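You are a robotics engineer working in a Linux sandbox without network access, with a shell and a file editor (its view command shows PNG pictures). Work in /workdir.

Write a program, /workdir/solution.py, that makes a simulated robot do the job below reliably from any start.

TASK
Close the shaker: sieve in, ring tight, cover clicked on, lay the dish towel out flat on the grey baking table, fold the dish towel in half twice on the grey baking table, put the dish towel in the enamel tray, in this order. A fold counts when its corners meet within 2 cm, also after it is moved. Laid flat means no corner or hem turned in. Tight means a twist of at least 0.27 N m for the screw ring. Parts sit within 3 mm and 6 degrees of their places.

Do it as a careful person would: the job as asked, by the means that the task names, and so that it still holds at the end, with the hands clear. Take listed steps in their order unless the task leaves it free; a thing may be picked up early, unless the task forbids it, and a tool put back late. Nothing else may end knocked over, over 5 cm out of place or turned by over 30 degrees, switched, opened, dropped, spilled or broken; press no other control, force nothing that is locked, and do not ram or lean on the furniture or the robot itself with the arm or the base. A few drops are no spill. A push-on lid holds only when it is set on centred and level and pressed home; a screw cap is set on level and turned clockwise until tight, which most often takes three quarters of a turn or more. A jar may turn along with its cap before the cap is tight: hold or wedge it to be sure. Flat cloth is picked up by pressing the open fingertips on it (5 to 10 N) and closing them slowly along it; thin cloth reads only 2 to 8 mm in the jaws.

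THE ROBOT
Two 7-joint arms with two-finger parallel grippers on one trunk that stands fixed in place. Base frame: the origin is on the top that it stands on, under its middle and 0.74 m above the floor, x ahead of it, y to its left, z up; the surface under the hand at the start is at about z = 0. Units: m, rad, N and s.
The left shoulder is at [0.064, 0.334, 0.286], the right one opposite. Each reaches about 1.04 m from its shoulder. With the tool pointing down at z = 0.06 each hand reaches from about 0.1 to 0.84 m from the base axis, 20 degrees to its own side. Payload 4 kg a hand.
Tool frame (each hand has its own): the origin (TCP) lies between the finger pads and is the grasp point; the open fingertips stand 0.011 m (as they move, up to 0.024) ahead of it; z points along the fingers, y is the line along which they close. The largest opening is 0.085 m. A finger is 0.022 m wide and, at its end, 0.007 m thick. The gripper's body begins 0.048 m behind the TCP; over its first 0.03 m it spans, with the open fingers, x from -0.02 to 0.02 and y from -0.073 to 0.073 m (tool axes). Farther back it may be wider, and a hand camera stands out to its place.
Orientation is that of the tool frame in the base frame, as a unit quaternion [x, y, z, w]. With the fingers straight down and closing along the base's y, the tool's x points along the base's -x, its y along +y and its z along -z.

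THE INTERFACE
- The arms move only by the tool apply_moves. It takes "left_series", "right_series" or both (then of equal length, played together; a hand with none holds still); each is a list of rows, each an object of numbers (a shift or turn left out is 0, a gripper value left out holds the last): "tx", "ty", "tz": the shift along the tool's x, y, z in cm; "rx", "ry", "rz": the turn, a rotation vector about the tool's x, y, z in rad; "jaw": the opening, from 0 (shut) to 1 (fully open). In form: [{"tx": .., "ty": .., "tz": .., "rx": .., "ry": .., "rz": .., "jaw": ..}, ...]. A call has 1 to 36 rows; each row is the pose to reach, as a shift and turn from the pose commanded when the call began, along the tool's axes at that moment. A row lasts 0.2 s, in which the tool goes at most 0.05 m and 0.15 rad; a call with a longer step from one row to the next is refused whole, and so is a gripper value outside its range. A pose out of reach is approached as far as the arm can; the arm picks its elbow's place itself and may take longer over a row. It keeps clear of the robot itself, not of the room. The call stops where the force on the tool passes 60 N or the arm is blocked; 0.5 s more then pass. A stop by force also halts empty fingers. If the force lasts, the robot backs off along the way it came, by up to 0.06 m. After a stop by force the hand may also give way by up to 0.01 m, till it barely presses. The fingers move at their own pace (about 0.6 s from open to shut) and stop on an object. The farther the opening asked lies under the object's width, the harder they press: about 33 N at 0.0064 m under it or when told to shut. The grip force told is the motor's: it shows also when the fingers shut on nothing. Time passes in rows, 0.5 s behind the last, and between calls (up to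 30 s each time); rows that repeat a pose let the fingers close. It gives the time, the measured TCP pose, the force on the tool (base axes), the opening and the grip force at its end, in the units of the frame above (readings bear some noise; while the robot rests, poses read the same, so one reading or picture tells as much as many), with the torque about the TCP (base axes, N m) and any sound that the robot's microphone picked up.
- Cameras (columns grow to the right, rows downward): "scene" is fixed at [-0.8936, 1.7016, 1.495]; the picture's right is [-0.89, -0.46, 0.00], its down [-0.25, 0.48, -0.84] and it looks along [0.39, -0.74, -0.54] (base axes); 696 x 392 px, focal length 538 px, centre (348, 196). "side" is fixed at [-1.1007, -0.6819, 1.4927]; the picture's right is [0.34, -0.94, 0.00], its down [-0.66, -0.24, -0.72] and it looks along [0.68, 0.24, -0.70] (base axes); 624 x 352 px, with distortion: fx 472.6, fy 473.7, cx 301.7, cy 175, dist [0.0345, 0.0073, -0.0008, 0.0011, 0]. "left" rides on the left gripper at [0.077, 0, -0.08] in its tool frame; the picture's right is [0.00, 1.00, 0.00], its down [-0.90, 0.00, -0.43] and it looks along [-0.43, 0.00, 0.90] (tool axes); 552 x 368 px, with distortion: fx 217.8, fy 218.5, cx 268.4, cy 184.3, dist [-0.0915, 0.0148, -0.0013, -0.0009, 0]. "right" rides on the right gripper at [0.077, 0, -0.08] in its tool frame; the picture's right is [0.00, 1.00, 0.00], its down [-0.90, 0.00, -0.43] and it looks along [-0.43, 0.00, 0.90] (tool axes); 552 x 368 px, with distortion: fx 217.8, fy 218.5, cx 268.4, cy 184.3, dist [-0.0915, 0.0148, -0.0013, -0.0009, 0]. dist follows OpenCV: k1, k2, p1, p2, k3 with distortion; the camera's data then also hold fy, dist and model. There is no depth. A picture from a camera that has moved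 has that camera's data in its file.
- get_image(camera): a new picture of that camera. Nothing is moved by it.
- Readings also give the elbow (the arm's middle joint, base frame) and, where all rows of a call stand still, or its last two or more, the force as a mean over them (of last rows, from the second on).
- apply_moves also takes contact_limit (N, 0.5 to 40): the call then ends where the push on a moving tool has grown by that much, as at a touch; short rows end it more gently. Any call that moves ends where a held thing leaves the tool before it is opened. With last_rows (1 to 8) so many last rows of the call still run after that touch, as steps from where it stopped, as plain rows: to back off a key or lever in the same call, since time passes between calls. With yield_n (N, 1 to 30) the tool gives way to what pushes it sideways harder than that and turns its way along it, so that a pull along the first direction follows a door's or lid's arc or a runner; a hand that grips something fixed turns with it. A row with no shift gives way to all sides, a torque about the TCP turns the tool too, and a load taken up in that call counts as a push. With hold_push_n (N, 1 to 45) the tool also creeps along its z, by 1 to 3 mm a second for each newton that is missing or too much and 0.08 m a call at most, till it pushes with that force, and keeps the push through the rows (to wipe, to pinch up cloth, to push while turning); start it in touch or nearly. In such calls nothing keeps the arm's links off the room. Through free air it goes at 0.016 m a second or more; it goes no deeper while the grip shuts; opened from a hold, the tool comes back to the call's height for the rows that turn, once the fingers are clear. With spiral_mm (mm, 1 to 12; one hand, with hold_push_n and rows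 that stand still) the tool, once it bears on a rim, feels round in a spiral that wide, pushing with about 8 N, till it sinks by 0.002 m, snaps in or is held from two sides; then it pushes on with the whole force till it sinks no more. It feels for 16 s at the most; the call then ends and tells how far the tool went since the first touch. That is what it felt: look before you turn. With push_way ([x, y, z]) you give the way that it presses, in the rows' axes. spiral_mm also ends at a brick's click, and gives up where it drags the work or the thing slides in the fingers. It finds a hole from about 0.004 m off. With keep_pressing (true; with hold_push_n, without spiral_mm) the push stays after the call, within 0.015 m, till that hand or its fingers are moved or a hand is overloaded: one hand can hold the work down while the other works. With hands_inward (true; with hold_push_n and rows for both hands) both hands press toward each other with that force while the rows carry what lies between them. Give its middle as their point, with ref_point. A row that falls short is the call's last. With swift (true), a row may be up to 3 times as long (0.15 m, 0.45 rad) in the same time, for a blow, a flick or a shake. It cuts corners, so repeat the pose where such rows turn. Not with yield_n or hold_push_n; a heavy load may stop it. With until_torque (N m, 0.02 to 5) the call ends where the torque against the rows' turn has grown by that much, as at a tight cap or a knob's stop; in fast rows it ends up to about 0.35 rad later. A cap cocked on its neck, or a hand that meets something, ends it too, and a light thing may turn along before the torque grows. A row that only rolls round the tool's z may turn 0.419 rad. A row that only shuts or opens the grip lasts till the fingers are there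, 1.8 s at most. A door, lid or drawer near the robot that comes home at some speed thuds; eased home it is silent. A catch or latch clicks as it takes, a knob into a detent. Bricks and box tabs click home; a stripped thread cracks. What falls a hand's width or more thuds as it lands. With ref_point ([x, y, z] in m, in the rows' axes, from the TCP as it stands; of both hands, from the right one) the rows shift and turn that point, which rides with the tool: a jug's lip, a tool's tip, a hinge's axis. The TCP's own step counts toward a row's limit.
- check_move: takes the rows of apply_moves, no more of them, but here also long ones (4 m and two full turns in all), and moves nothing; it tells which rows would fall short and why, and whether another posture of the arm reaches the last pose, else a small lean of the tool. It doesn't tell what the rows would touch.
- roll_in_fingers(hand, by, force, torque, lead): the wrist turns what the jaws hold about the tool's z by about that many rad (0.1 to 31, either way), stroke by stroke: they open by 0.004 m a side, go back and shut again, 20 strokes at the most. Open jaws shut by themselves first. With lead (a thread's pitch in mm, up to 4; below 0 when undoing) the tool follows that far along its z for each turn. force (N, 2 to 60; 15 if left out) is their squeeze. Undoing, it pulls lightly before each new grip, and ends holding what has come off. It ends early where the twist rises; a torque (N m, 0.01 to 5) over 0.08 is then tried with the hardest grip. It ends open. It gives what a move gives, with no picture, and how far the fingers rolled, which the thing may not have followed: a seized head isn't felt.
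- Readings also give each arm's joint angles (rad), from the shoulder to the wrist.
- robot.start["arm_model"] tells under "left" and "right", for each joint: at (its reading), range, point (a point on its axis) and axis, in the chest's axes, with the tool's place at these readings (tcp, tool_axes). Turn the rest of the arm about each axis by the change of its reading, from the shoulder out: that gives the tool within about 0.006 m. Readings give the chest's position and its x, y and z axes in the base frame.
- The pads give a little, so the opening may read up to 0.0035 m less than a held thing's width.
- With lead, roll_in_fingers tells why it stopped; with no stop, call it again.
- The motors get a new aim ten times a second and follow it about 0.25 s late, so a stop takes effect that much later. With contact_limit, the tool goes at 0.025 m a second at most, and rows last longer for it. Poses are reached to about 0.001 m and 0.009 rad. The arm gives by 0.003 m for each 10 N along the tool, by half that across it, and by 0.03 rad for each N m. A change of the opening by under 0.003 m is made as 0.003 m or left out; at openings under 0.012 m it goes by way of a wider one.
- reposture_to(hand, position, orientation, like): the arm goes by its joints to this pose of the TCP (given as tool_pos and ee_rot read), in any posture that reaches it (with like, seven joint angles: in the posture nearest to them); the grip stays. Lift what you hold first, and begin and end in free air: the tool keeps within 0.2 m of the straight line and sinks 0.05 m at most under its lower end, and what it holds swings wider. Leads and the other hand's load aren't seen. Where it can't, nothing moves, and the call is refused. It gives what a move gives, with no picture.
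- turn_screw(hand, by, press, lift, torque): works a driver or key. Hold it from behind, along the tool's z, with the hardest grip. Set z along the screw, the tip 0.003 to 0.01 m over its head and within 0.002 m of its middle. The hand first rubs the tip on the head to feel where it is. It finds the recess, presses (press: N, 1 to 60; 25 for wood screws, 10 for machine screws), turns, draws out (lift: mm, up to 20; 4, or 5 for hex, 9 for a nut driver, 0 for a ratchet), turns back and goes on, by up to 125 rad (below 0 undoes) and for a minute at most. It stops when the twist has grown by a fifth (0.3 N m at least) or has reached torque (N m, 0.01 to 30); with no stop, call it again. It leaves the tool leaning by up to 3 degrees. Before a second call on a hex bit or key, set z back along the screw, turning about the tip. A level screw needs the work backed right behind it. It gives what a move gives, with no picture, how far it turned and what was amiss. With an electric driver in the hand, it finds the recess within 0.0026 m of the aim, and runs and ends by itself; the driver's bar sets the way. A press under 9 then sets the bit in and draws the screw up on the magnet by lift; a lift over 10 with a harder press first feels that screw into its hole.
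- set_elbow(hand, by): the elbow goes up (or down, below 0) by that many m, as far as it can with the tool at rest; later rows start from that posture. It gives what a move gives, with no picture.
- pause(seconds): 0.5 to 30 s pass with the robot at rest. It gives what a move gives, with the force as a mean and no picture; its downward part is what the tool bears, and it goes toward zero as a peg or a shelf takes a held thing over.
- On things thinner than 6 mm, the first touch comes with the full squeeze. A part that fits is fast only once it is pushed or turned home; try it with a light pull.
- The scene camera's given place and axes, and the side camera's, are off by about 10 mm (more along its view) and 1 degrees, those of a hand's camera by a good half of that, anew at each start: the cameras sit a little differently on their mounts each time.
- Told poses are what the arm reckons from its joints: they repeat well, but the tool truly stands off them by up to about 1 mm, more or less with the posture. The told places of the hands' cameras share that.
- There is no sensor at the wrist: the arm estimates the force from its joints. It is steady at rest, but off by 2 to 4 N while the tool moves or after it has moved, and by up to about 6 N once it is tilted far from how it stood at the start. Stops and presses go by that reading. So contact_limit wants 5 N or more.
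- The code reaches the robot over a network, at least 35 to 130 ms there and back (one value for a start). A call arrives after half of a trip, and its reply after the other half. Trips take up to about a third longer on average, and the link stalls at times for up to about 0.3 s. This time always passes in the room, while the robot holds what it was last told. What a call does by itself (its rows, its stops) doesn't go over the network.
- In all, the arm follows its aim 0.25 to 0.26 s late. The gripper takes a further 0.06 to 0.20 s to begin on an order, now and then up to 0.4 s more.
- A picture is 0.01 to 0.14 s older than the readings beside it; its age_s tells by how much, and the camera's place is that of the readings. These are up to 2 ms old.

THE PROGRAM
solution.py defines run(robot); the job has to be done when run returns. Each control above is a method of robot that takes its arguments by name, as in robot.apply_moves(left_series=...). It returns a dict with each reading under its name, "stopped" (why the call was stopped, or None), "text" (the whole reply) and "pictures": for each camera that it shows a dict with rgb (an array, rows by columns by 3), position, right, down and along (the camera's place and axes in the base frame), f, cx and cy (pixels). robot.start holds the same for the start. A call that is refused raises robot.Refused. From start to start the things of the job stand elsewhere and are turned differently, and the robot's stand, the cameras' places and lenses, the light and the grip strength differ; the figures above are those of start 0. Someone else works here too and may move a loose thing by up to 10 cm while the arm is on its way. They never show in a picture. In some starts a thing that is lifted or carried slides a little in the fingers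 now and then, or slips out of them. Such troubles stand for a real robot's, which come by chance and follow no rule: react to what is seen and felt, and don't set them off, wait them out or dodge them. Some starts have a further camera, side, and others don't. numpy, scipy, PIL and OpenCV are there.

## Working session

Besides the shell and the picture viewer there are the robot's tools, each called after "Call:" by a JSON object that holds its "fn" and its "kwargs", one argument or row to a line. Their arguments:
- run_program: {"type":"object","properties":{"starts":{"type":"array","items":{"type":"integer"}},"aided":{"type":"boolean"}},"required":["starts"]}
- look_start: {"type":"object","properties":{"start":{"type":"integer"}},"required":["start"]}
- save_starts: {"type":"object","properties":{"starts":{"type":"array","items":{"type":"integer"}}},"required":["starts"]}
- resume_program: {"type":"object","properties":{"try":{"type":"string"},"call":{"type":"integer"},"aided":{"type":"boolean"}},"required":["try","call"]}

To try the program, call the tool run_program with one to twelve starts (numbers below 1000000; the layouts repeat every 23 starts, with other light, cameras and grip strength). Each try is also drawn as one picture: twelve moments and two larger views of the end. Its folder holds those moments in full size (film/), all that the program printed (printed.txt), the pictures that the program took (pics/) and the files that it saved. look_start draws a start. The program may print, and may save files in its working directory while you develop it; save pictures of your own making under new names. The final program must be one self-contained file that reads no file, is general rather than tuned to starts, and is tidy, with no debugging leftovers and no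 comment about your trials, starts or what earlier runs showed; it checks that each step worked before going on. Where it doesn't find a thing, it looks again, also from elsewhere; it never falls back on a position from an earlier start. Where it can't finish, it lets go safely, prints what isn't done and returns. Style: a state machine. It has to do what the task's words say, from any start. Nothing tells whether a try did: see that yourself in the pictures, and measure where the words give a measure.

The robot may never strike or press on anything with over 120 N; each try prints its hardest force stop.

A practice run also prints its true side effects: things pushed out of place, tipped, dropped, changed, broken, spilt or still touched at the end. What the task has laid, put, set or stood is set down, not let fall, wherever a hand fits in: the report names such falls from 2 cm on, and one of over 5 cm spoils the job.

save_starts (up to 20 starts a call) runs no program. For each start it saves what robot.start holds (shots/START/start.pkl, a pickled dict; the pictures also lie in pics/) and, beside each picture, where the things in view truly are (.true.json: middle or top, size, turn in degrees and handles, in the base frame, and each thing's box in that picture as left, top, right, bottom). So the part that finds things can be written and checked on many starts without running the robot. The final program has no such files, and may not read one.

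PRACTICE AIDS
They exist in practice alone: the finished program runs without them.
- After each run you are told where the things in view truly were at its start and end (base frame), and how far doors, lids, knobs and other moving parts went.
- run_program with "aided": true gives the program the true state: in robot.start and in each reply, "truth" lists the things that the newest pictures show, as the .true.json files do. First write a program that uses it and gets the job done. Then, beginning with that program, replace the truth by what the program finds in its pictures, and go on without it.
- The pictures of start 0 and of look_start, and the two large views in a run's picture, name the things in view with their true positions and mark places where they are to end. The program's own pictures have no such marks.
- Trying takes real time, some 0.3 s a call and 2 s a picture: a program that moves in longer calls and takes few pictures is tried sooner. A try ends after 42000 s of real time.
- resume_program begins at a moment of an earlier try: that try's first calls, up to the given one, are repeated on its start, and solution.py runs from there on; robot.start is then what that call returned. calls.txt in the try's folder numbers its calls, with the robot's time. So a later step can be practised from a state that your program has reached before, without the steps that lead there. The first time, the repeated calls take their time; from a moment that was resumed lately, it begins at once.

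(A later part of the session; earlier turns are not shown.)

```bash
cd /workdir/runs; cp -r ../src /tmp/src_111; for d in 111_*; do echo "== $d: $(grep -E '^(STATE (spread|untangle|smooth|first|second|put|square)|FAILED)' $d/log.txt | sed -E 's/STATE //; s/ call [0-9]+ t / /; s/\.[0-9]$//; s/FAILED/!/' | tr '\n' ';') $(tail -1 $d/printed.txt | cut -c1-40)"; done; python3 ../dev/ff.py 111_*; python3 ../dev/diff.py 111_* | sed -E 's/shut[^|]*\|//; s/landed[^|]*\|//'
```

```text
== 111_start200: untangle 17;! untangle the left hand would come too near the furniture;untangle 78;spread 145;smooth 183;spread 221;smooth 254;square up 296;square up 311;first fold 327;second fold 357;! second fold the fingers did not get the right layers;! inspect half the corners do not meet;untangle 388;spread 460;spread 497;spread 533;smooth 558;! smooth the towel's corner is not in view; smooth: the towel's corner is not in vie
== 111_start201: untangle 17;spread 133;spread 175;smooth 212;spread 253;smooth 279;square up 314;first fold 330;second fold 366;! inspect quarter the corners do not meet;untangle 420;spread 492;spread 537;! spread the fingers did not get the right layers;spread 565; spread: the fingers did not get the righ
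== 111_start202: untangle 27;spread 103;smooth 139;square up 170;square up 186;first fold 202;second fold 237;! inspect quarter the corners do not meet;untangle 291;spread 370;spread 405;spread 433;smooth 467;square up 493;first fold 510;second fold 538;put away 595; Done: sieve in, ring tight, cover clicke
== 111_start203: ! turn to towel reposture_to was refused: it found no way there; nothing moved;! turn to towel reposture_to was refused: it found no way there; nothing moved;! turn to towel reposture_to was refused: it found no way there; nothing moved; Not done: towel laid flat, first fold, s
== 111_start204: untangle 17;spread 92;smooth 134;spread 173;smooth 199;square up 281;first fold 297;second fold 323;! second fold the fingers did not get the right layers;! inspect half the corners do not meet;untangle 372;untangle 501;! untangle a pose was out of reach;! letting go a pose was out of reach;! letting go a pose was out of reach;! letting go a pose was out of reach;untangle 555; letting go: a pose was out of reach
== 111_start205: untangle 66;spread 137;spread 171;smooth 203;spread 249;smooth 278;square up 321;first fold 338;second fold 365;put away 418; Done: sieve in, ring tight, cover clicke
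== 111_start206: untangle 17;spread 93;spread 128;spread 158;spread 191;spread 216;smooth 244;square up 290;square up 306;square up 321;first fold 337;second fold 363;put away 415; Done: sieve in, ring tight, cover clicke
== 111_start207: untangle 16;! untangle stopped in row 18 (left hand): the held thing left the tool; the commanded pose is now the measured one;untangle 67;spread 113;smooth 149;spread 195;smooth 225;spread 277;smooth 312;first fold 357;second fold 391;! inspect quarter the corners do not meet;untangle 445;spread 521;! spread the fingers did not get the right layers;spread 546; spread: the fingers did not get the righ
== 111_start208: untangle 17;spread 91;spread 129;smooth 161;spread 202;smooth 236;spread 276;smooth 311;first fold 354;second fold 382;! second fold the fingers did not get the right layers;! inspect half the corners do not meet;untangle 429;spread 546;! spread the fingers did not get the right layers; spread: the fingers did not get the righ
== 111_start209: untangle 17;spread 94;smooth 132;square up 168;first fold 184;second fold 210;! second fold the fingers did not get the right layers;! inspect half the corners do not meet;untangle 254;spread 325;smooth 360;spread 442;smooth 473;square up 491;first fold 507;second fold 539;put away 596; Done: sieve in, ring tight, cover clicke
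== 111_start210: untangle 17;spread 89;smooth 126;spread 202;! spread the fingers did not get the right layers;spread 224;smooth 257;square up 291;first fold 307;second fold 333;put away 383; Done: sieve in, ring tight, cover clicke
== 111_start211: untangle 16;spread 101;spread 132;spread 171;smooth 210;spread 254;smooth 280;square up 332;first fold 349;second fold 381;! inspect quarter the corners do not meet;untangle 438;spread 512;smooth 547; inspect quarter: the corners do not meet
tart200 fr=c3 fl=c2 seen skew [-3, -3] true -3 z [3, 2, 4, 3] apex s far -2 near -6 dz 3 2  end s far 0 near 2  dy 1 2
tart201 fr=c0 fl=c1 seen skew [-4, -2] true -4 z [1, 1, 8, 1] apex s far -7 near -10 dz 1 -3  end s far -12 near -11  dy -4 -3
tart202 fr=c3 fl=c2 seen skew [-4, 0] true -7 z [6, 2, 5, 1] apex s far -5 near -5 dz 5 -2  end s far -2 near -4  dy 0 -4
tart202 fr=c0 fl=c1 seen skew [0, 1] true 2 z [11, 5, 12, 1] apex s far -6 near -3 dz 6 0  end s far -5 near 5  dy -2 -11
tart204 fr=c3 fl=c2 seen skew [4, 4] true -2 z [12, 1, 3, 1] apex s far -1 near -4 dz 6 -1  end s far 4 near -14  dy 1 -19
tart205 fr=c3 fl=c2 seen skew [-2, 0] true 0 z [7, 1, 1, 10] apex s far -5 near 1 dz 6 -1  end s far 2 near 3  dy -2 -5
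tart206 fr=c0 fl=c1 seen skew [1, -5] true -2 z [1, 1, 3, 5] apex s far -5 near 5 dz 1 5  end s far -2 near -5  dy -2 -6
tart207 fr=c0 fl=c1 seen skew [-1, -3] true -3 z [5, 8, 9, 1] apex s far 5 near -6 dz -3 1  end s far 9 near -6  dy -18 -4
tart208 fr=c0 fl=c1 seen skew [-1, 0] true 8 z [3, 5, 1, 1] apex s far 1 near -5 dz -1 0  end s far -4 near -5  dy -1 -4
tart209 fr=c0 fl=c1 seen skew [1, 2] true 8 z [10, 3, 2, 1] apex s far -1 near 5 dz 3 1  end s far -2 near 4  dy 1 -5
tart209 fr=c0 fl=c1 seen skew [4, 6] true 5 z [10, 1, 1, 1] apex s far -4 near -5 dz 2 7  end s far -5 near -5  dy 0 -2
tart210 fr=c0 fl=c1 seen skew [4, 6] true 3 z [1, 1, 6, 1] apex s far 11 near -4 dz 1 -3  end s far 2 near -4  dy -1 -5
tart211 fr=c0 fl=c1 seen skew [1, 1] true 15 z [5, 1, 2, 4] apex s far 3 near 1 dz -1 5  end s far 1 near -2  dy -6 -2

tart200 init short far 0 near 2 |  closed far 0 near 1 (moved 16 18)| survey far -2 near -3, inner -5|
tart201 init short far 12 near -11 |  closed far 12 near 1 (moved 16 17)| shut far 30 near 7 (moved 41 35)| apex far 40 near 38, inner 0|  survey far 113 near -53, inner 167|
tart202 init short far 2 near -4 |  closed far 7 near -1 (moved 18 16)| shut far 3 near 3 (moved 33 33)| apex far 14 near 30, inner -23|  survey far 18 near 38, inner -17| 
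tart202 init short far 5 near 5 |  closed far 7 near 2 (moved 19 12)| shut far 12 near 3 (moved 38 30)| apex far 25 near 7, inner 18|  survey far 20 near 3, inner 22|
tart204 init short far -4 near -14 |  closed far -2 near -2 (moved 18 20)| shut far 1 near 4 (moved 26 39)| survey far -2 near 28, inner -35|
tart205 init short far -2 near 3 |  closed far -1 near 3 (moved 17 16)| shut far -2 near 2 (moved 16 15)| apex far 8 near 3, inner 3|  survey far 3 near 8, inner 3|
tart206 init short far 2 near -5 |  closed far 2 near -4 (moved 20 16)| shut far 1 near -4 (moved 17 16)| apex far 8 near 11, inner -5|  survey far 11 near 49, inner 4|
tart207 init short far -9 near -6 |  closed far -6 near 8 (moved 14 19)| shut far 4 near 11 (moved 35 37)| apex far 18 near 24, inner -10|  survey far 25 near 27, inner 1|
tart208 init short far 4 near -5 |  closed far 16 near 2 (moved 17 15)| shut far 29 near 17 (moved 34 34)| survey far 17 near 8, inner -4|
tart209 init short far 2 near 4 |  closed far 2 near 3 (moved 17 19)| shut far 1 near 6 (moved 38 40)| survey far -1 near 1, inner -15| 
tart209 init short far 5 near -5 |  closed far 15 near 5 (moved 15 19)| shut far 17 near 12 (moved 32 38)| apex far 23 near 11, inner 18|  survey far 18 near 16, inner 15|
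tart210 init short far -2 near -4 |  closed far -2 near -3 (moved 17 15)| shut far -2 near -4 (moved 17 14)| apex far 6 near 0, inner -3|  survey far 9 near 4, inner 6|
tart211 init short far -1 near -2 |  closed far 10 near 6 (moved 17 19)| shut far 16 near 10 (moved 33 38)| apex far 27 near 13, inner 22|  survey far 25 near 32, inner 22|
```

```bash
cd /workdir; ls src dev; wc -l src/*; cat src/f_towel.py
```

```text
dev:
build.py
cfeat.py
cfeat2.py
cset.py
cshow.py
diff.py
dry.py
e_sight_air.py
f_towel_air.py
f_towel_v1.py
face.py
ff.py
fold_head.py
fold_tail.py
g.sh
geo.py
hooks.py
l.sh
last.sh
lib0.py
lib1.py
lib2.py
mont.py
off.py
r.sh
shear.py
spreads.py
state_200.pkl
state_201.pkl
state_202.pkl
state_203.pkl
state_204.pkl
state_205.pkl
state_206.pkl
state_207.pkl
state_208.pkl
state_209.pkl
state_210.pkl
state_211.pkl
state_3.pkl
state_6.pkl
sum.sh
sv.py
t.py
t1.py
t_const.py
t_parts.py
t_parts2.py
t_plan.py
t_tips.py
top.py
tow.py
x.sh

src:
a_base.py
b_view.py
c_parts.py
d_shaker.py
e_sight.py
f_towel.py
z_main.py
   279 src/a_base.py
   160 src/b_view.py
   189 src/c_parts.py
   437 src/d_shaker.py
   249 src/e_sight.py
   531 src/f_towel.py
   192 src/z_main.py
  2037 total


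# ---------------------------------------------------------------- handling the towel

THINNEST = 0.0013               # jaws that read less have only nipped the hem
FOUR_LAYERS = 0.0031            # the least that they read with the towel doubled twice
BLUNTEST = 0.0095               # a corner that lacks more of a right angle is turned in


def touching(point, axes, width, clearance, out):
    """Where the TCP stands when the pads are just over a point near an edge of the cloth; `out` leads off the cloth.

    A pitched hand touches with one corner of each pad, which has to be on the cloth as well as the pad's middle.
    """
    raised = axes[:, 0] * np.clip(0.11 * axes[2, 0], -0.011, 0.011)
    share = np.clip(0.5 - 0.7 * unit(raised) @ out, 0, 1)
    return at_height(point, clearance) - axes[:, 2] * tip_ahead(width) + raised * (share, share, 1)


def holding(point, axes, width=None):
    """The pose in which the shut fingertips are at a point."""
    return to(point - axes[:, 2] * tip_ahead(0), axes, width)


def leaning(way, angle):
    """The turn that leans a hand's wrist toward a level direction."""
    return turned(np.cross(Z, way) * angle)


def trailing(depth, run):
    """Steps (along, up) that lay hanging cloth down such that its hem is drawn along from the first touch."""
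    lying = np.array([length for length in (1e-4, 0.012, 0.03, 0.06, 0.1, 0.15, 0.2) if length < 0.7 * depth])
    pull, hanging = 0.4 * lying, depth - lying
    drawn = (run - depth) * 0.8 * np.minimum(0.3 + lying / 0.02, 1)
    return [*zip(drawn + lying + pull * np.arcsinh(hanging / pull), np.hypot(hanging, pull) - pull), (run, 0.013)]


def outward(corners):
    """The ways in which the corners of a polygon point."""
    sides = unit(np.roll(corners, -1, axis=0) - corners)
    return unit(np.roll(sides, 1, axis=0) - sides)


def off_wall(position):
    """The nearest place in which a hand can turn freely."""
    return np.minimum(position, (0.6, 1, 1))


def yaw_of(axes):
    return heading(axes[:, 1]) - PI / 2


def wrist_roll(hand, position, yaw):
    """About how far the last joint of a hand that points down is from the middle of its range."""
    return wrapped(yaw - PI - heading(position - SHOULDER[hand]))


def pinch_axes(hand, point, way, turn=0.0):
    """A hand's axes for a pinch that closes along `way` as nearly as reach allows and can then make that turn."""
    offset, pitch = np.mgrid[-1.5:1.51:0.05, -0.6:0.61:0.025].reshape(2, -1)
    easy = heading(point - SHOULDER[hand]) + PI + 0.4 * SIDE[hand] - turn / 2
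    yaw = easy + wrapped(heading(way) + PI / 2 + offset - easy, PI)
    wrist = norm((point - SHOULDER[hand])[:2] + 0.31 * (np.sin(pitch) * [np.cos(yaw), np.sin(yaw)]).T)
    centres, radii = hand_spheres(-Z * tip_ahead(0), np.eye(3), 0.04)
    wallward = -np.c_[np.cos(yaw) * np.cos(pitch), np.sin(yaw), np.cos(yaw) * np.sin(pitch)]
    body = point[0] + (wallward @ centres.T + radii - 0.07 * centres[:, 2])[:, -10:].max(axis=1)
    trouble = np.abs(wrist - np.clip(wrist, 0.275, 0.7)) + np.maximum(body + 0.016 - WALL_X, 0)
    best = np.argmin(offset ** 2 + pitch ** 2 + 100 * trouble)
    return down(yaw[best], pitch[best])


def corner_keys(spots):
    """Given a point and the way out at a corner for each hand: key poses by the fingertips' inset and height."""
    axes = {h: pinch_axes(h, *spots[h]) for h in spots}

    def key(inset, height, lean=0.0, width=None):
        tilted = {h: leaning(out, lean) @ axes[h] for h, (_, out) in spots.items()}
        return {h: to(touching(point - out * inset, tilted[h], 0, height, out), tilted[h], width)
                for h, (point, out) in spots.items()}

    return key


class Towel:
    """What all work on the towel shares: looking at it, pinching it up and letting it go."""

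    MIDDLE = vec(0.48, 0, 0)    # of the free part of the table in front of both arms
    SURVEY = {h: to((0.49, 0.18 * SIDE[h], 0.28), inward(h, 0), OPEN) for h in HANDS}
    ASIDE = {h: to((0.47, 0.45 * SIDE[h], 0.25), inward(h, 0.6), OPEN) for h in HANDS}

    def __init__(self, arms, eyes, board, red_things):
        self.arms, self.eyes, self.board = arms, eyes, board
        self.red_things = red_things    # outlines of what must not be taken for the towel

    def take_posture(self):
        self.arms.go({h: to(at_height(self.arms.place(h), 0.28), width=OPEN) for h in HANDS})
        for hand in HANDS[::-1]:
            self.arms.reposture(hand, *self.SURVEY[hand][:2])

    def approach(self, key):
        """Move empty hands through free air; each wrist turns away from the wall, and the way that it can go."""
        arms, keys = self.arms, [{}, {}, {}]
        for hand, (goal, axes, width) in key.items():
            start, now = arms.place(hand), arms.axes(hand)
            turn = (wrist_roll(hand, goal, yaw_of(axes)) - wrist_roll(hand, start, yaw_of(now))
                    + heading(goal - SHOULDER[hand]) - heading(start - SHOULDER[hand]))
            if start[0] > 0.6:
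                keys[0][hand] = to(off_wall(start))
            if abs(turn) > 2.8:
                keys[1][hand] = to(off_wall(at_height((start + goal) / 2, max(start[2], goal[2]))),
                                   down(yaw_of(now) + turn / 2), width)
            keys[2][hand] = to(off_wall(goal), axes, width)
        for part in keys + [key] * any(goal[0] > 0.6 for goal, _, _ in key.values()):
            if part:
                arms.leave(part)

    def outline(self, *hands, centre=MIDDLE, reach=(0.25, 0.38), height=0.002):
        outline = Outline(Plan([self.eyes.look(h) for h in hands], centre, reach, self.red_things, height))
        draw(self.arms, outline)  # DEV
        return outline

    def survey(self, height=0.002):
        """Look down on the working area with both cameras; a flipped wrist or a drifted elbow is set right."""
        with contextlib.suppress(Failed):
            self.approach(self.SURVEY)
        for hand, (position, axes, _) in self.SURVEY.items():
            joints = self.arms.reading[hand + '_joint angles']
            if joints[5] < 0 or abs(joints[2]) > 1.1 or norm(self.arms.place(hand) - position) > 0.01:
                self.arms.reposture(hand, position, axes)
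        return self.outline(*HANDS, height=height)

    def find(self):
        """Points of the towel, wherever it lies."""
        stations = [('right', (0.36, -0.22, 0.24), down(1.1 * PI)), *[(h, *self.SURVEY[h][:2]) for h in HANDS],
                    ('right', (0.42, -0.6, 0.28), down(0.8 * PI, 0.1)), ('left', (0.38, 0.3, 0.28), down(PI))]
        for hand, position, axes in stations:
            points = red_patch(self.eyes.look_from(hand, vec(*position), axes), self.red_things)
            if points is not None:
                return points
        raise Failed('the towel was not found')

    def clear(self, tip):
        """Whether the fingers have room round a tip."""
        return self.board.beyond(tip.place)[0] > 0.04 and tip.place[0] < WALL_X - 0.03

    def holds(self, hand):
        return 0.0006 < self.arms.width(hand) < 0.02

    def check_hold(self, *hands):
        for hand in hands:
            if not self.holds(hand):
                raise Failed(f'the {hand} hand does not hold the towel')

    def pinch(self, spots, width, push=7, clearance=0.004, step=0.0, until=0.0):
        """Pinch the cloth up from the table; spots gives a point, the hand's axes and the way out for each hand.

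        Where the outer finger stands beside the cloth, the hand tilts so that it is lower by `step`.
        """
        arms, widths = self.arms, [width] * 3 + list(np.arange(width - 0.01, max(until + 0.004, 0.012), -0.01)) + [until]

        def tilted(hand, opening):
            _, axes, out = spots[hand]
            return leaning(out, math.asin(step / (max(opening, 0.016) + 0.004))) @ axes

        def pose(hand, opening):
            shift = (tilted(hand, width) - tilted(hand, opening))[:, 2] * 0.02
            return goals[hand] + shift, tilted(hand, opening), opening

        goals = {h: touching(spots[h][0], tilted(h, width), width, clearance, spots[h][2]) for h in spots}
        self.approach({h: to(goals[h] + Z * 0.06, tilted(h, width), width) for h in spots})
        arms.leave({h: to(goals[h]) for h in spots})
        rows = {h + '_series': arms.series(h, [pose(h, w) for w in widths]) for h in spots}
        arms.call('apply_moves', **rows, hold_push_n=push)
        snap(self.eyes, 'shut', list(spots))  # DEV

    def release(self, *hands, width=0.04):
        """Open these hands where they are and lift them off the cloth."""
        self.arms.leave({**{h: to(width=width) for h in hands}, 'rows': 2})
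        self.arms.leave({h: to(self.arms.place(h) + Z * 0.06) for h in hands})

    def check_layers(self, hands, thinnest, thickest):
        """Let go again unless the jaws' openings show the right number of layers."""
        if not all(thinnest < self.arms.width(h) < thickest for h in hands):
            self.release(*hands, width=0.05)
            raise Failed('the fingers did not get the right layers')

    def let_go(self):
        """Lay down in the working area what the hands still hold, and open them."""
        arms, held = self.arms, [h for h in HANDS if self.holds(h)]
        arms.leave({h: to(at_height(arms.place(h), max(arms.place(h)[2], 0.09)), None, 0 if h in held else 0.04) for h in HANDS})
        if len(held) == 1:
            self.approach({OTHER[held[0]]: self.ASIDE[OTHER[held[0]]]})
            arms.leave({h: to((0.47, 0.28 * SIDE[h], 0.09), down(yaw_of(arms.axes(h)))) for h in held})
        if held:
            shift = X * (0.47 - np.mean([arms.place(h)[0] for h in held]))
            arms.leave({h: to(at_height(arms.place(h) + shift, 0.09)) for h in held})
            arms.leave({h: to(at_height(arms.place(h), 0.04)) for h in held})
            self.release(*held)


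class Spreading(Towel):
    """Untangles the towel and lays it out flat, with its long sides across in front of the robot."""

    NEAR, FAR = 0.28, 0.7       # between which the towel is laid

    def pinch_tips(self, tips, turns, inset=0.012, width=0.046):
        """Pinch up tips of the towel, such that the hands can make these turns afterwards."""
        points = {h: tip.place - tip.out * inset for h, tip in tips.items()}
        self.pinch({h: (points[h], pinch_axes(h, points[h], tip.out, turns[h]), tip.out) for h, tip in tips.items()},
                   width, step=0.0012)
        self.arms.leave({h: to(self.arms.place(h) + Z * 0.025) for h in tips})

    def take(self, hand, tip):
        """Grip the towel at a tip, or farther in if the hand stays empty."""
        for inset, width in ((0.011, 0.042), (0.022, 0.07)):
            self.pinch_tips({hand: tip}, {hand: 0}, inset, width)
            if THINNEST < self.arms.width(hand) < 0.012:
                return
            self.release(hand)
        raise Failed('the towel could not be pinched up')

    def take_first(self):
        """Grip the towel by the tip that sticks out farthest; tells with which hand."""
        points = self.find()
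        centre = np.median(points, axis=0)
        hand = 'left' if centre[1] > 0.05 else 'right'
        end = points[np.argmax(norm(points - centre) - 2 * np.maximum(0.2 - points[:, 0], 0))]
        axes = pinch_axes(hand, end, np.cross(Z, end - SHOULDER[hand]))
        self.approach({hand: holding(at_height(end, 0.13), axes, OPEN), OTHER[hand]: self.ASIDE[OTHER[hand]]})
        outline = self.outline(hand, centre=end, reach=(0.2, 0.2))
        tips = [tip for tip in outline.tips() if norm(tip.place - end) < 0.07 and self.clear(tip)]
        if not tips:
            raise Failed('the towel shows no tip')
        tip = max(tips, key=lambda tip: norm(tip.place - centre) - 0.1 * tip.angle)
        say('first', hand, end, tip.place, tip.out, tip.angle)  # DEV
        self.take(hand, tip)
        return hand

    def drag(self, hand):
        """Let the towel hang from one hand and draw it out across the table; gives its outline."""
        arms, other = self.arms, OTHER[hand]

        def pose(y, z, pitch):
            return {hand: to((0.47, SIDE[hand] * y, z), inward(hand, pitch), 0)}

        self.approach({other: self.ASIDE[other]})
        arms.go({hand: to(off_wall(at_height(arms.place(hand), 0.15)))}, pose(0.05, 0.48, 1.1), pose(-0.2, 0.61, 1.42),
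                pose(-0.28, 0.61, 1.42), soft=3)
        snap(self.eyes, 'hang', [other])  # DEV
        arms.go(pose(-0.17, 0.55, 1.35), pose(0.1, 0.29, 1.0), {**pose(0.34, 0.06, 0.6), other: self.SURVEY[other]},
                pose(0.4, 0.04, 0.6), soft=3)
        self.check_hold(hand)
        return self.outline(other)

    def untangle(self, tips=()):
        """Hand over hand until two opposite corners are held, then lay the towel out by them."""
        arms, tip = self.arms, min(tips, key=lambda tip: tip.angle, default=None)
        if tip is None:
            hand = self.take_first()
        else:
            hand = 'left' if tip.place[1] > 0 else 'right'
            self.approach({OTHER[hand]: self.ASIDE[OTHER[hand]]})
            self.take(hand, tip)
        for least in (0.55, 0.44, 0.44, 0):
            tips, other = self.drag(hand).tips(), OTHER[hand]
            if not tips:
                raise Failed("the towel's tail is not in view")
            tail = max(tips, key=lambda tip: norm(tip.place - arms.place(hand)))
            length = norm((tail.place - arms.place(hand))[:2])
            say('tail', tail.place, tail.angle, 'length', length)  # DEV
            self.take(other, tail)
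            if length > least:
                return self.lay_out({h: inward(h, 0) for h in HANDS}, 1, 0.28, 0.28)
            self.release(hand)
            hand = other

    def spread(self, ends, centre):
        """Lift the towel by the ends of a long hem and lay it out with the other side up."""
        tips = dict(zip(HANDS, sorted(ends, key=lambda end: -end.place[1])))
        way = np.sign(np.cross(centre - tips['right'].place, tips['left'].place - tips['right'].place)[2])
        turns = {h: wrapped(heading(vec(-way, -SIDE[h])) - heading(tips[h].out)) for h in HANDS}
        say('spread', way, turns)  # DEV
< truncated lines 355-362 >
...arms, start = self.arms, self.NEAR if way > 0 else self.FAR
        half = min(widest, norm((arms.place('left') - arms.place('right'))[:2]) / 2 - 0.01)

        def both(run, z, aside=0.0, width=0):
            x = start + way * run
            lean = leaning(-X, np.interp(x, (0.3, 0.6, 0.7), (-0.15, 0.2 + 0.4 * z, 0.35 + 1.1 * z)))
            return {h: holding(vec(x, SIDE[h] * (half + aside), z), lean @ leaning(Y * SIDE[h], 0.5) @ upright[h], width)
                    for h in HANDS}

        arms.go({h: to(off_wall(at_height(arms.place(h), 0.1))) for h in HANDS}, both(0.2, 0.28), both(0.08, 0.37), both(0, 0.37), soft=3)
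        self.check_hold(*HANDS)
        arms.go(both(0, 0.37, widest - half), step=0.003, contact_limit=6)
        half = np.subtract(*[arms.place(h) + arms.axes(h)[:, 2] * tip_ahead(0) for h in HANDS])[1] / 2 - 0.003
        snap(self.eyes, 'taut', ['left'])  # DEV
        run = depth + 0.04
        arms.go(both(0, depth + 0.015), *[both(*step) for step in trailing(depth, run)], soft=3)
        self.check_hold(*HANDS)
        snap(self.eyes, 'laid')  # DEV
        arms.go({**both(run, 0.016, 0, 0.03), 'rows': 2})
        arms.leave(both(run, 0.07, 0.02, None))

    def in_place(self, corners):
        """Whether the towel lies such that both hands can work on it."""
        return (unit(corners[1] - corners[0])[1] > 0.97 and abs(corners[:, 1].mean()) < 0.06
                and self.NEAR < corners[:, 0].min() and corners[:, 0].max() < self.FAR - 0.007)

    def square_up(self, corners):
        """Take the skew out of the weave: press on the ends of the shorter diagonal and draw them apart."""
        arms, (left, right) = self.arms, corners[[1, 3] if skew(corners) > 0 else [2, 0]]
        key = corner_keys({'left': (left, unit(left - right)), 'right': (right, unit(right - left))})
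        pulls = np.clip(np.arange(-3, 8) / 5, 0, 1) * (0.0032 + 0.36 * abs(skew(corners)))
        self.approach(key(0.05, 0.05, width=0))
        arms.leave(key(0.05, 0.003))
        arms.call('apply_moves', hold_push_n=14, **{h + '_series': arms.series(h, [key(0.05 - pull, 0.003)[h] for pull in pulls]) for h in HANDS})
        arms.leave({h: to(arms.place(h) + Z * 0.05) for h in HANDS})

    def size_up(self, spots):
        """Look at corners from over the towel and from straight above: a tip that stands up shifts between the views."""
        key, sights = corner_keys(spots), {h: [] for h in spots}
        for move, inset in ((self.approach, 0.125), (self.arms.leave, 0.008)):
            move(key(inset, 0.04, width=0.06))
            for hand, (corner, out) in spots.items():
                view = self.eyes.look(hand)
                reach, blunt = nose(*cloth_near(view, corner, out, self.red_things))
                sights[hand].append((reach, blunt, (corner + out * reach - view.place) @ out / view.place[2]))
        found = {}
        for hand, (corner, out) in spots.items():
            (reach, own_reach), (_, blunt), slants = np.transpose(sights[hand])
            height = (reach - own_reach) / (slants[0] - slants[1])
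            found[hand] = Corner(corner + out * own_reach, height, blunt, max(blunt, -own_reach - 0.004))
            say('CORNER', hand, mm(corner[:2]), 'reach', mm([reach, own_reach]), 'lack', round(blunt * 1000, 1), 'height', mm(height), 'true', nearest_corner(self.arms, corner, out))  # DEV
        return found

    def bend_back(self, corners, outs):
        """Grip standing tips clear of the table and bend them the other way by peeling them back.

        A tip that is gripped double would be creased anew, and is let go instead.
        """
        arms, slight = self.arms, {h: corner.blunt < BLUNTEST for h, corner in corners.items()}
        spots = {h: (c.tip - outs[h] * np.clip(c.height, 0.004, 0.005 if slight[h] else 0.02), outs[h]) for h, c in corners.items()}
        key = corner_keys(spots)
        arms.leave(key(0, 0.003, width=0.055))
        arms.leave({**key(0, 0.003, width=0), 'rows': 3})
        held = [h for h in spots if self.holds(h) and arms.width(h) < (0.00155 if slight[h] else 0.00175)]
        say('BEND', {h: arms.width(h) for h in spots})  # DEV
        if held:
            key = corner_keys({h: spots[h] for h in held})
            with contextlib.suppress(Parted):
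                arms.go(key(0.005, 0.02), key(0.04, 0.04, 0.15), key(0.075, 0.02, 0.3), key(0.08, 0.005, 0.3), {'rows': 2},
                        key(0.05, 0.035), key(0.004, 0.014), step=0.02)
        self.release(*spots, width=0.035)

    def wipe(self, hand, spot, missing):
        """Wipe a corner outward, which opens it if it lies turned over on top, and press it down."""
        key, start = corner_keys({hand: spot}), 0.045 + 2 * min(missing, 0.06)
        say('WIPE', hand)  # DEV
        self.approach(key(start, 0.05, width=0))
        for step in (key(start, 0.0045), {**key(0.008, 0.004), 'rows': 6}, {**key(0.008, -0.001), 'rows': 2}, key(0.008, 0.05)):
            self.arms.leave(step)

    def smooth(self, spots, missing, tallest, most):
        """Work on two corners, one for each hand, while they stand too tall or lack more than `most`, and get better."""
        seen, flaw, wiped = {}, dict.fromkeys(spots, 1.0), set()
        to_wipe = {h: missing[h] for h in spots if missing[h] > 0.025}
        while spots:
            for hand, lack in to_wipe.items():
                self.wipe(hand, spots[hand], lack)
                wiped.add(hand)
            seen.update(self.size_up(spots))
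            flawed = {h: seen[h] for h in spots if seen[h].lack > most or seen[h].height > tallest[h]}
            before, flaw = flaw, {h: c.lack + c.height for h, c in flawed.items()}
            to_bend = {h: c for h, c in flawed.items()
                       if c.lack < 0.03 and (c.blunt > most or c.height > 0.005) and flaw[h] < before[h] - 0.003}
            to_wipe = {h: c.lack for h, c in flawed.items()
                       if h not in {*to_bend, *wiped} and c.lack > most and (c.blunt < most or c.height > 0.004)}
            if to_bend:
                self.bend_back(to_bend, {h: spots[h][1] for h in to_bend})
            spots = {h: spots[h] for h in {**to_bend, **to_wipe}}
        return seen


class Folding(Towel):
    """Folds the towel by lifting it along a middle line and laying it down again, and draws it into the tray."""

    OVER_TRAY = [to(position, down(yaw * PI), OPEN)
                 for position, yaw in (((0.2, -0.63, 0.31), 0.8), ((0.36, -0.6, 0.33), 1), ((0.2, -0.74, 0.3), 0.6))]

    def grip_line(self, ends, insets, axes, width, clearance, thinnest, until=0.0):
        """Pinch the towel up across a line, near both its ends; the jaws are pressed down `until` that opening."""
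        arms, outs = self.arms, {h: unit(ends[h] - ends[OTHER[h]]) for h in HANDS}
        spots = {h: (ends[h] - outs[h] * inset, axes[h], outs[h]) for h, inset in zip(HANDS, insets)}
        say('LINE', mm(ends['left']), mm(ends['right']))  # DEV
        self.pinch(spots, width, 10, clearance, until=until)
        clear_of_cloth = {h: to(arms.place(h) + Z * 0.008) for h in HANDS}
        for _ in range(2):              # the first move mostly takes the push off
            arms.leave(clear_of_cloth)
        arms.leave({**{h: to(width=0) for h in HANDS}, 'rows': 4})
        snap(self.eyes, 'closed')  # DEV
        again = {h: spots[h] for h in HANDS if arms.width(h) < thinnest}
        if again:
            say('AGAIN', list(again))  # DEV
            self.release(*again)
            self.pinch(again, 0.04, 10, clearance)
        self.check_layers(HANDS, thinnest, 0.008)

    def centred(self, ends, axes, width):
        """The ends of the upper layer's middle line, from close by.

        At the crease it lies halfway between the edges. At the hems, where the lower layer may stick out, a stripe shows it.
        """
        along = unit(ends['left'] - ends['right'])
        across = np.cross(Z, along)
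        self.approach({h: to(ends[h] - along * SIDE[h] * 0.017 + Z * 0.09, axes, width) for h in HANDS})
        (middle, stripe), (other_middle, other_stripe) = (
            Plan([self.eyes.look(h)], ends[h], (0.22, 0.1), self.red_things, 0.004).section(ends[h], across, -along * SIDE[h]) for h in HANDS)
        say('CENTRED', mm(list(ends.values())), np.round(vec(middle, stripe, other_middle, other_stripe) * 1000, 1))  # DEV
        return {'left': ends['left'] + across * middle, 'right': ends['right'] + across * (other_stripe + middle - stripe)}

    def fold(self, axes, depth, drag, end, turn, way, leans, lowest):
        """Lift the gripped line, turn it, and lay the towel down along `way`, dragging it, till the line is at `end`."""
        arms, run = self.arms, depth + drag
        held = {h: arms.place(h) + arms.axes(h)[:, 2] * tip_ahead(0) for h in HANDS}
        middle, start = sum(held.values()) / 2, end - way * run

        def both(place, z, share, turn=turn, width=0, back=0.0):
            spin, tilts = turned(Z * turn), {h: leaning(way, lean * share) for h, lean in zip(HANDS, leans)}
            return {h: holding(at_height(place + spin @ (point - middle), z) + tilts[h][:, 2] * back, tilts[h] @ spin @ axes[h], width)
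                    for h, point in held.items()}

        shares = np.linspace(0, 1, 2 + int(abs(turn) / 0.4))
        arms.go(both(middle, depth * 0.8, 0, 0),
                *[both(middle + (start - middle) * u, depth + 0.028, 0.2 * u, turn * u) for u in shares], soft=3)
        self.check_hold(*HANDS)
        snap(self.eyes, 'apex', ['right'])  # DEV
        steps = trailing(depth, run - 0.015) + [(run, lowest)]
        arms.go(*[both(start + way * along, up, np.interp(along / (run - 0.015), (0.3, 1), (0.2, 1))) for along, up in steps], soft=3)
        self.check_hold(*HANDS)
        snap(self.eyes, 'landed', ['right'])  # DEV
        arms.leave({**both(end, 0.018, 1, width=0.025), 'rows': 2})
        arms.leave(both(end + way * 0.01, 0.02, 0.6, width=None, back=0.06))

    def first_fold(self, outline, corners):
        """The short hems come together; the crease ends up on the left.

        The halves hang askew, one way or the other by which side is up; jaws that close aslant make up for it.
        """
        ends = {'left': outline.middle(*corners[:2]), 'right': outline.middle(*corners[2:])}
        back, far = unit(ends['right'] - ends['left']), ends['left'][0]
        off_the_wall = {'left': np.interp(far, (0.675, 0.7), (0.425, 0.6)), 'right': np.interp(far, (0.675, 0.7), (0.275, 0.55))}
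        aslant = turned(Z * (0.075 - 0.205 * outline.face(corners)))
        say('FACE', outline.face(corners))  # DEV
        axes = {h: leaning(back, off_the_wall[h]) @ down(heading(back)) for h in HANDS}
        self.grip_line(ends, (0.017, 0.017), {h: aslant @ axes[h] for h in HANDS}, 0.046, 0.003, THINNEST)
        self.fold(axes, LONG / 2 - 0.012, 0.1, vec(0.46, 0.13, 0), -heading(-back), Y, (0.6, 0.6), 0.013)

    def second_fold(self, outline, corners):
        """The long hems come together; the new crease ends up on the right."""
        ends = dict(zip(HANDS, sorted((outline.middle(*corners[:2]), outline.middle(*corners[2:])), key=lambda end: -end[1])))
        yaw, way = heading(ends['left'] - ends['right']), unit(vec(0.1, -1, 0))
        ends = self.centred(ends, down(yaw), 0.052)
        axes = dict.fromkeys(HANDS, down(yaw))
        self.grip_line(ends, (0.017, V.inset), axes, 0.052, 0.006, FOUR_LAYERS, until=0.022)
        self.fold(axes, SHORT / 2 - 0.015, 0.13, vec(0.44, -0.09, 0), wrapped(heading(way) - PI / 2 - yaw), way, (0.7, 0.9), 0.009)

    def corner_gap(self, corners):
        """How far apart the towel's own corners lie on the twice folded towel, as seen from close above."""
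        index = np.argmax(corners @ (1, 1, 0))
        corner, out, axes = corners[index] + Z * 0.004, outward(corners)[index], inward('left', 0)
        self.approach({'left': to(corner + Z * 0.06 - axes[:, 0] * 0.077, axes, OPEN)})
        gap = stagger(*cloth_near(self.eyes.look('left'), corner, out, self.red_things))
        say('STAGGER', mm(gap), mm(corner), out)  # DEV
        self.approach(self.SURVEY)
        return gap

    def find_tray(self):
        views = []
        for station in self.OVER_TRAY:
            self.approach({**self.SURVEY, 'right': station})
            views.append(self.eyes.look('right'))
            try:
                return Tray(views)
            except Failed:
                pass
        raise Failed('the tray was not found')

    @staticmethod
    def tow_path(tip, back, tray):
        """The way for the towing fingers, from a curve for the point 0.2 m behind them that the towel turns about."""
        trail = tray.axes @ turned(Z * np.interp(heading(tray.axes[:, 0]), (-0.2, 0), (0.76, 0.65)))[:, 0]
        first, last = tip + back * 0.225, tray.centre - tray.axes @ (0.089, 0.056, 0) + trail * 0.2
        knots = np.array([first, (0.44, -0.33, 0), last + trail * 0.16, last])
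        curve = CubicHermiteSpline((0, 1), knots[::3], 3 * np.diff(knots, axis=0)[::2])
        shares = np.linspace(0.12, 1, 10)
        return curve(shares) + 0.2 * unit(curve(shares, 1)), unit(curve(shares, 1))

    def put_away(self, corners, tray):
        """Grip all layers at the corner where the creases meet, and tow the towel over the table into the tray."""
        arms, index = self.arms, np.argmin(corners @ (1, 1, 0))
        tip, out = corners[index], outward(corners)[index]
        axes = pinch_axes('right', tip, out, 0.3)
        self.pinch({'right': (tip - out * 0.0255, axes, out)}, 0.065, 8, 0.008, step=0.0048)
        self.check_layers(('right',), FOUR_LAYERS, 0.018)
        keys = [holding(at_height(tip - out * 0.01, 0.021), axes, 0)]
        points, ways = self.tow_path(tip, unit(corners[index - 2] - tip), tray)
        for point, way in zip(points, ways):
            aside = (point - SHOULDER['right']) * [1, 1, 0]
            lean = leaning(unit(aside), np.clip((0.29 - norm(aside)) / 0.3, 0, 0.5))
            height = min(np.interp(tray.beyond(point), (0.03, 0.16), (0.09, 0.022)), 0.04 + 0.7 * norm(point - points[-1]))
            keys.append(holding(at_height(point, height), lean @ turned(Z * (heading(way) - heading(out))) @ axes))
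        arms.move('right', *keys, to(keys[-1][0] - Z * 0.024), soft=3)
        self.check_hold('right')
        snap(self.eyes, 'towed', ['right'])  # DEV
        self.release('right', width=0.03)

    def lies_in(self, tray):
        """Whether no part of the towel hangs over the tray's rim."""
        self.approach({'right': self.OVER_TRAY[0]})
        view = self.eyes.look('right')
        outline = Outline(Plan([view], tray.centre, (0.26, 0.26), height=Tray.RIM))
        draw(self.arms, outline)  # DEV
        say('INSIDE', Tray([view]).beyond(outline.points).max(), outline.rectangle(LONG / 2, SHORT / 2, 0.03) is not None)  # DEV
        return Tray([view]).beyond(outline.points).max() < 0.012
```

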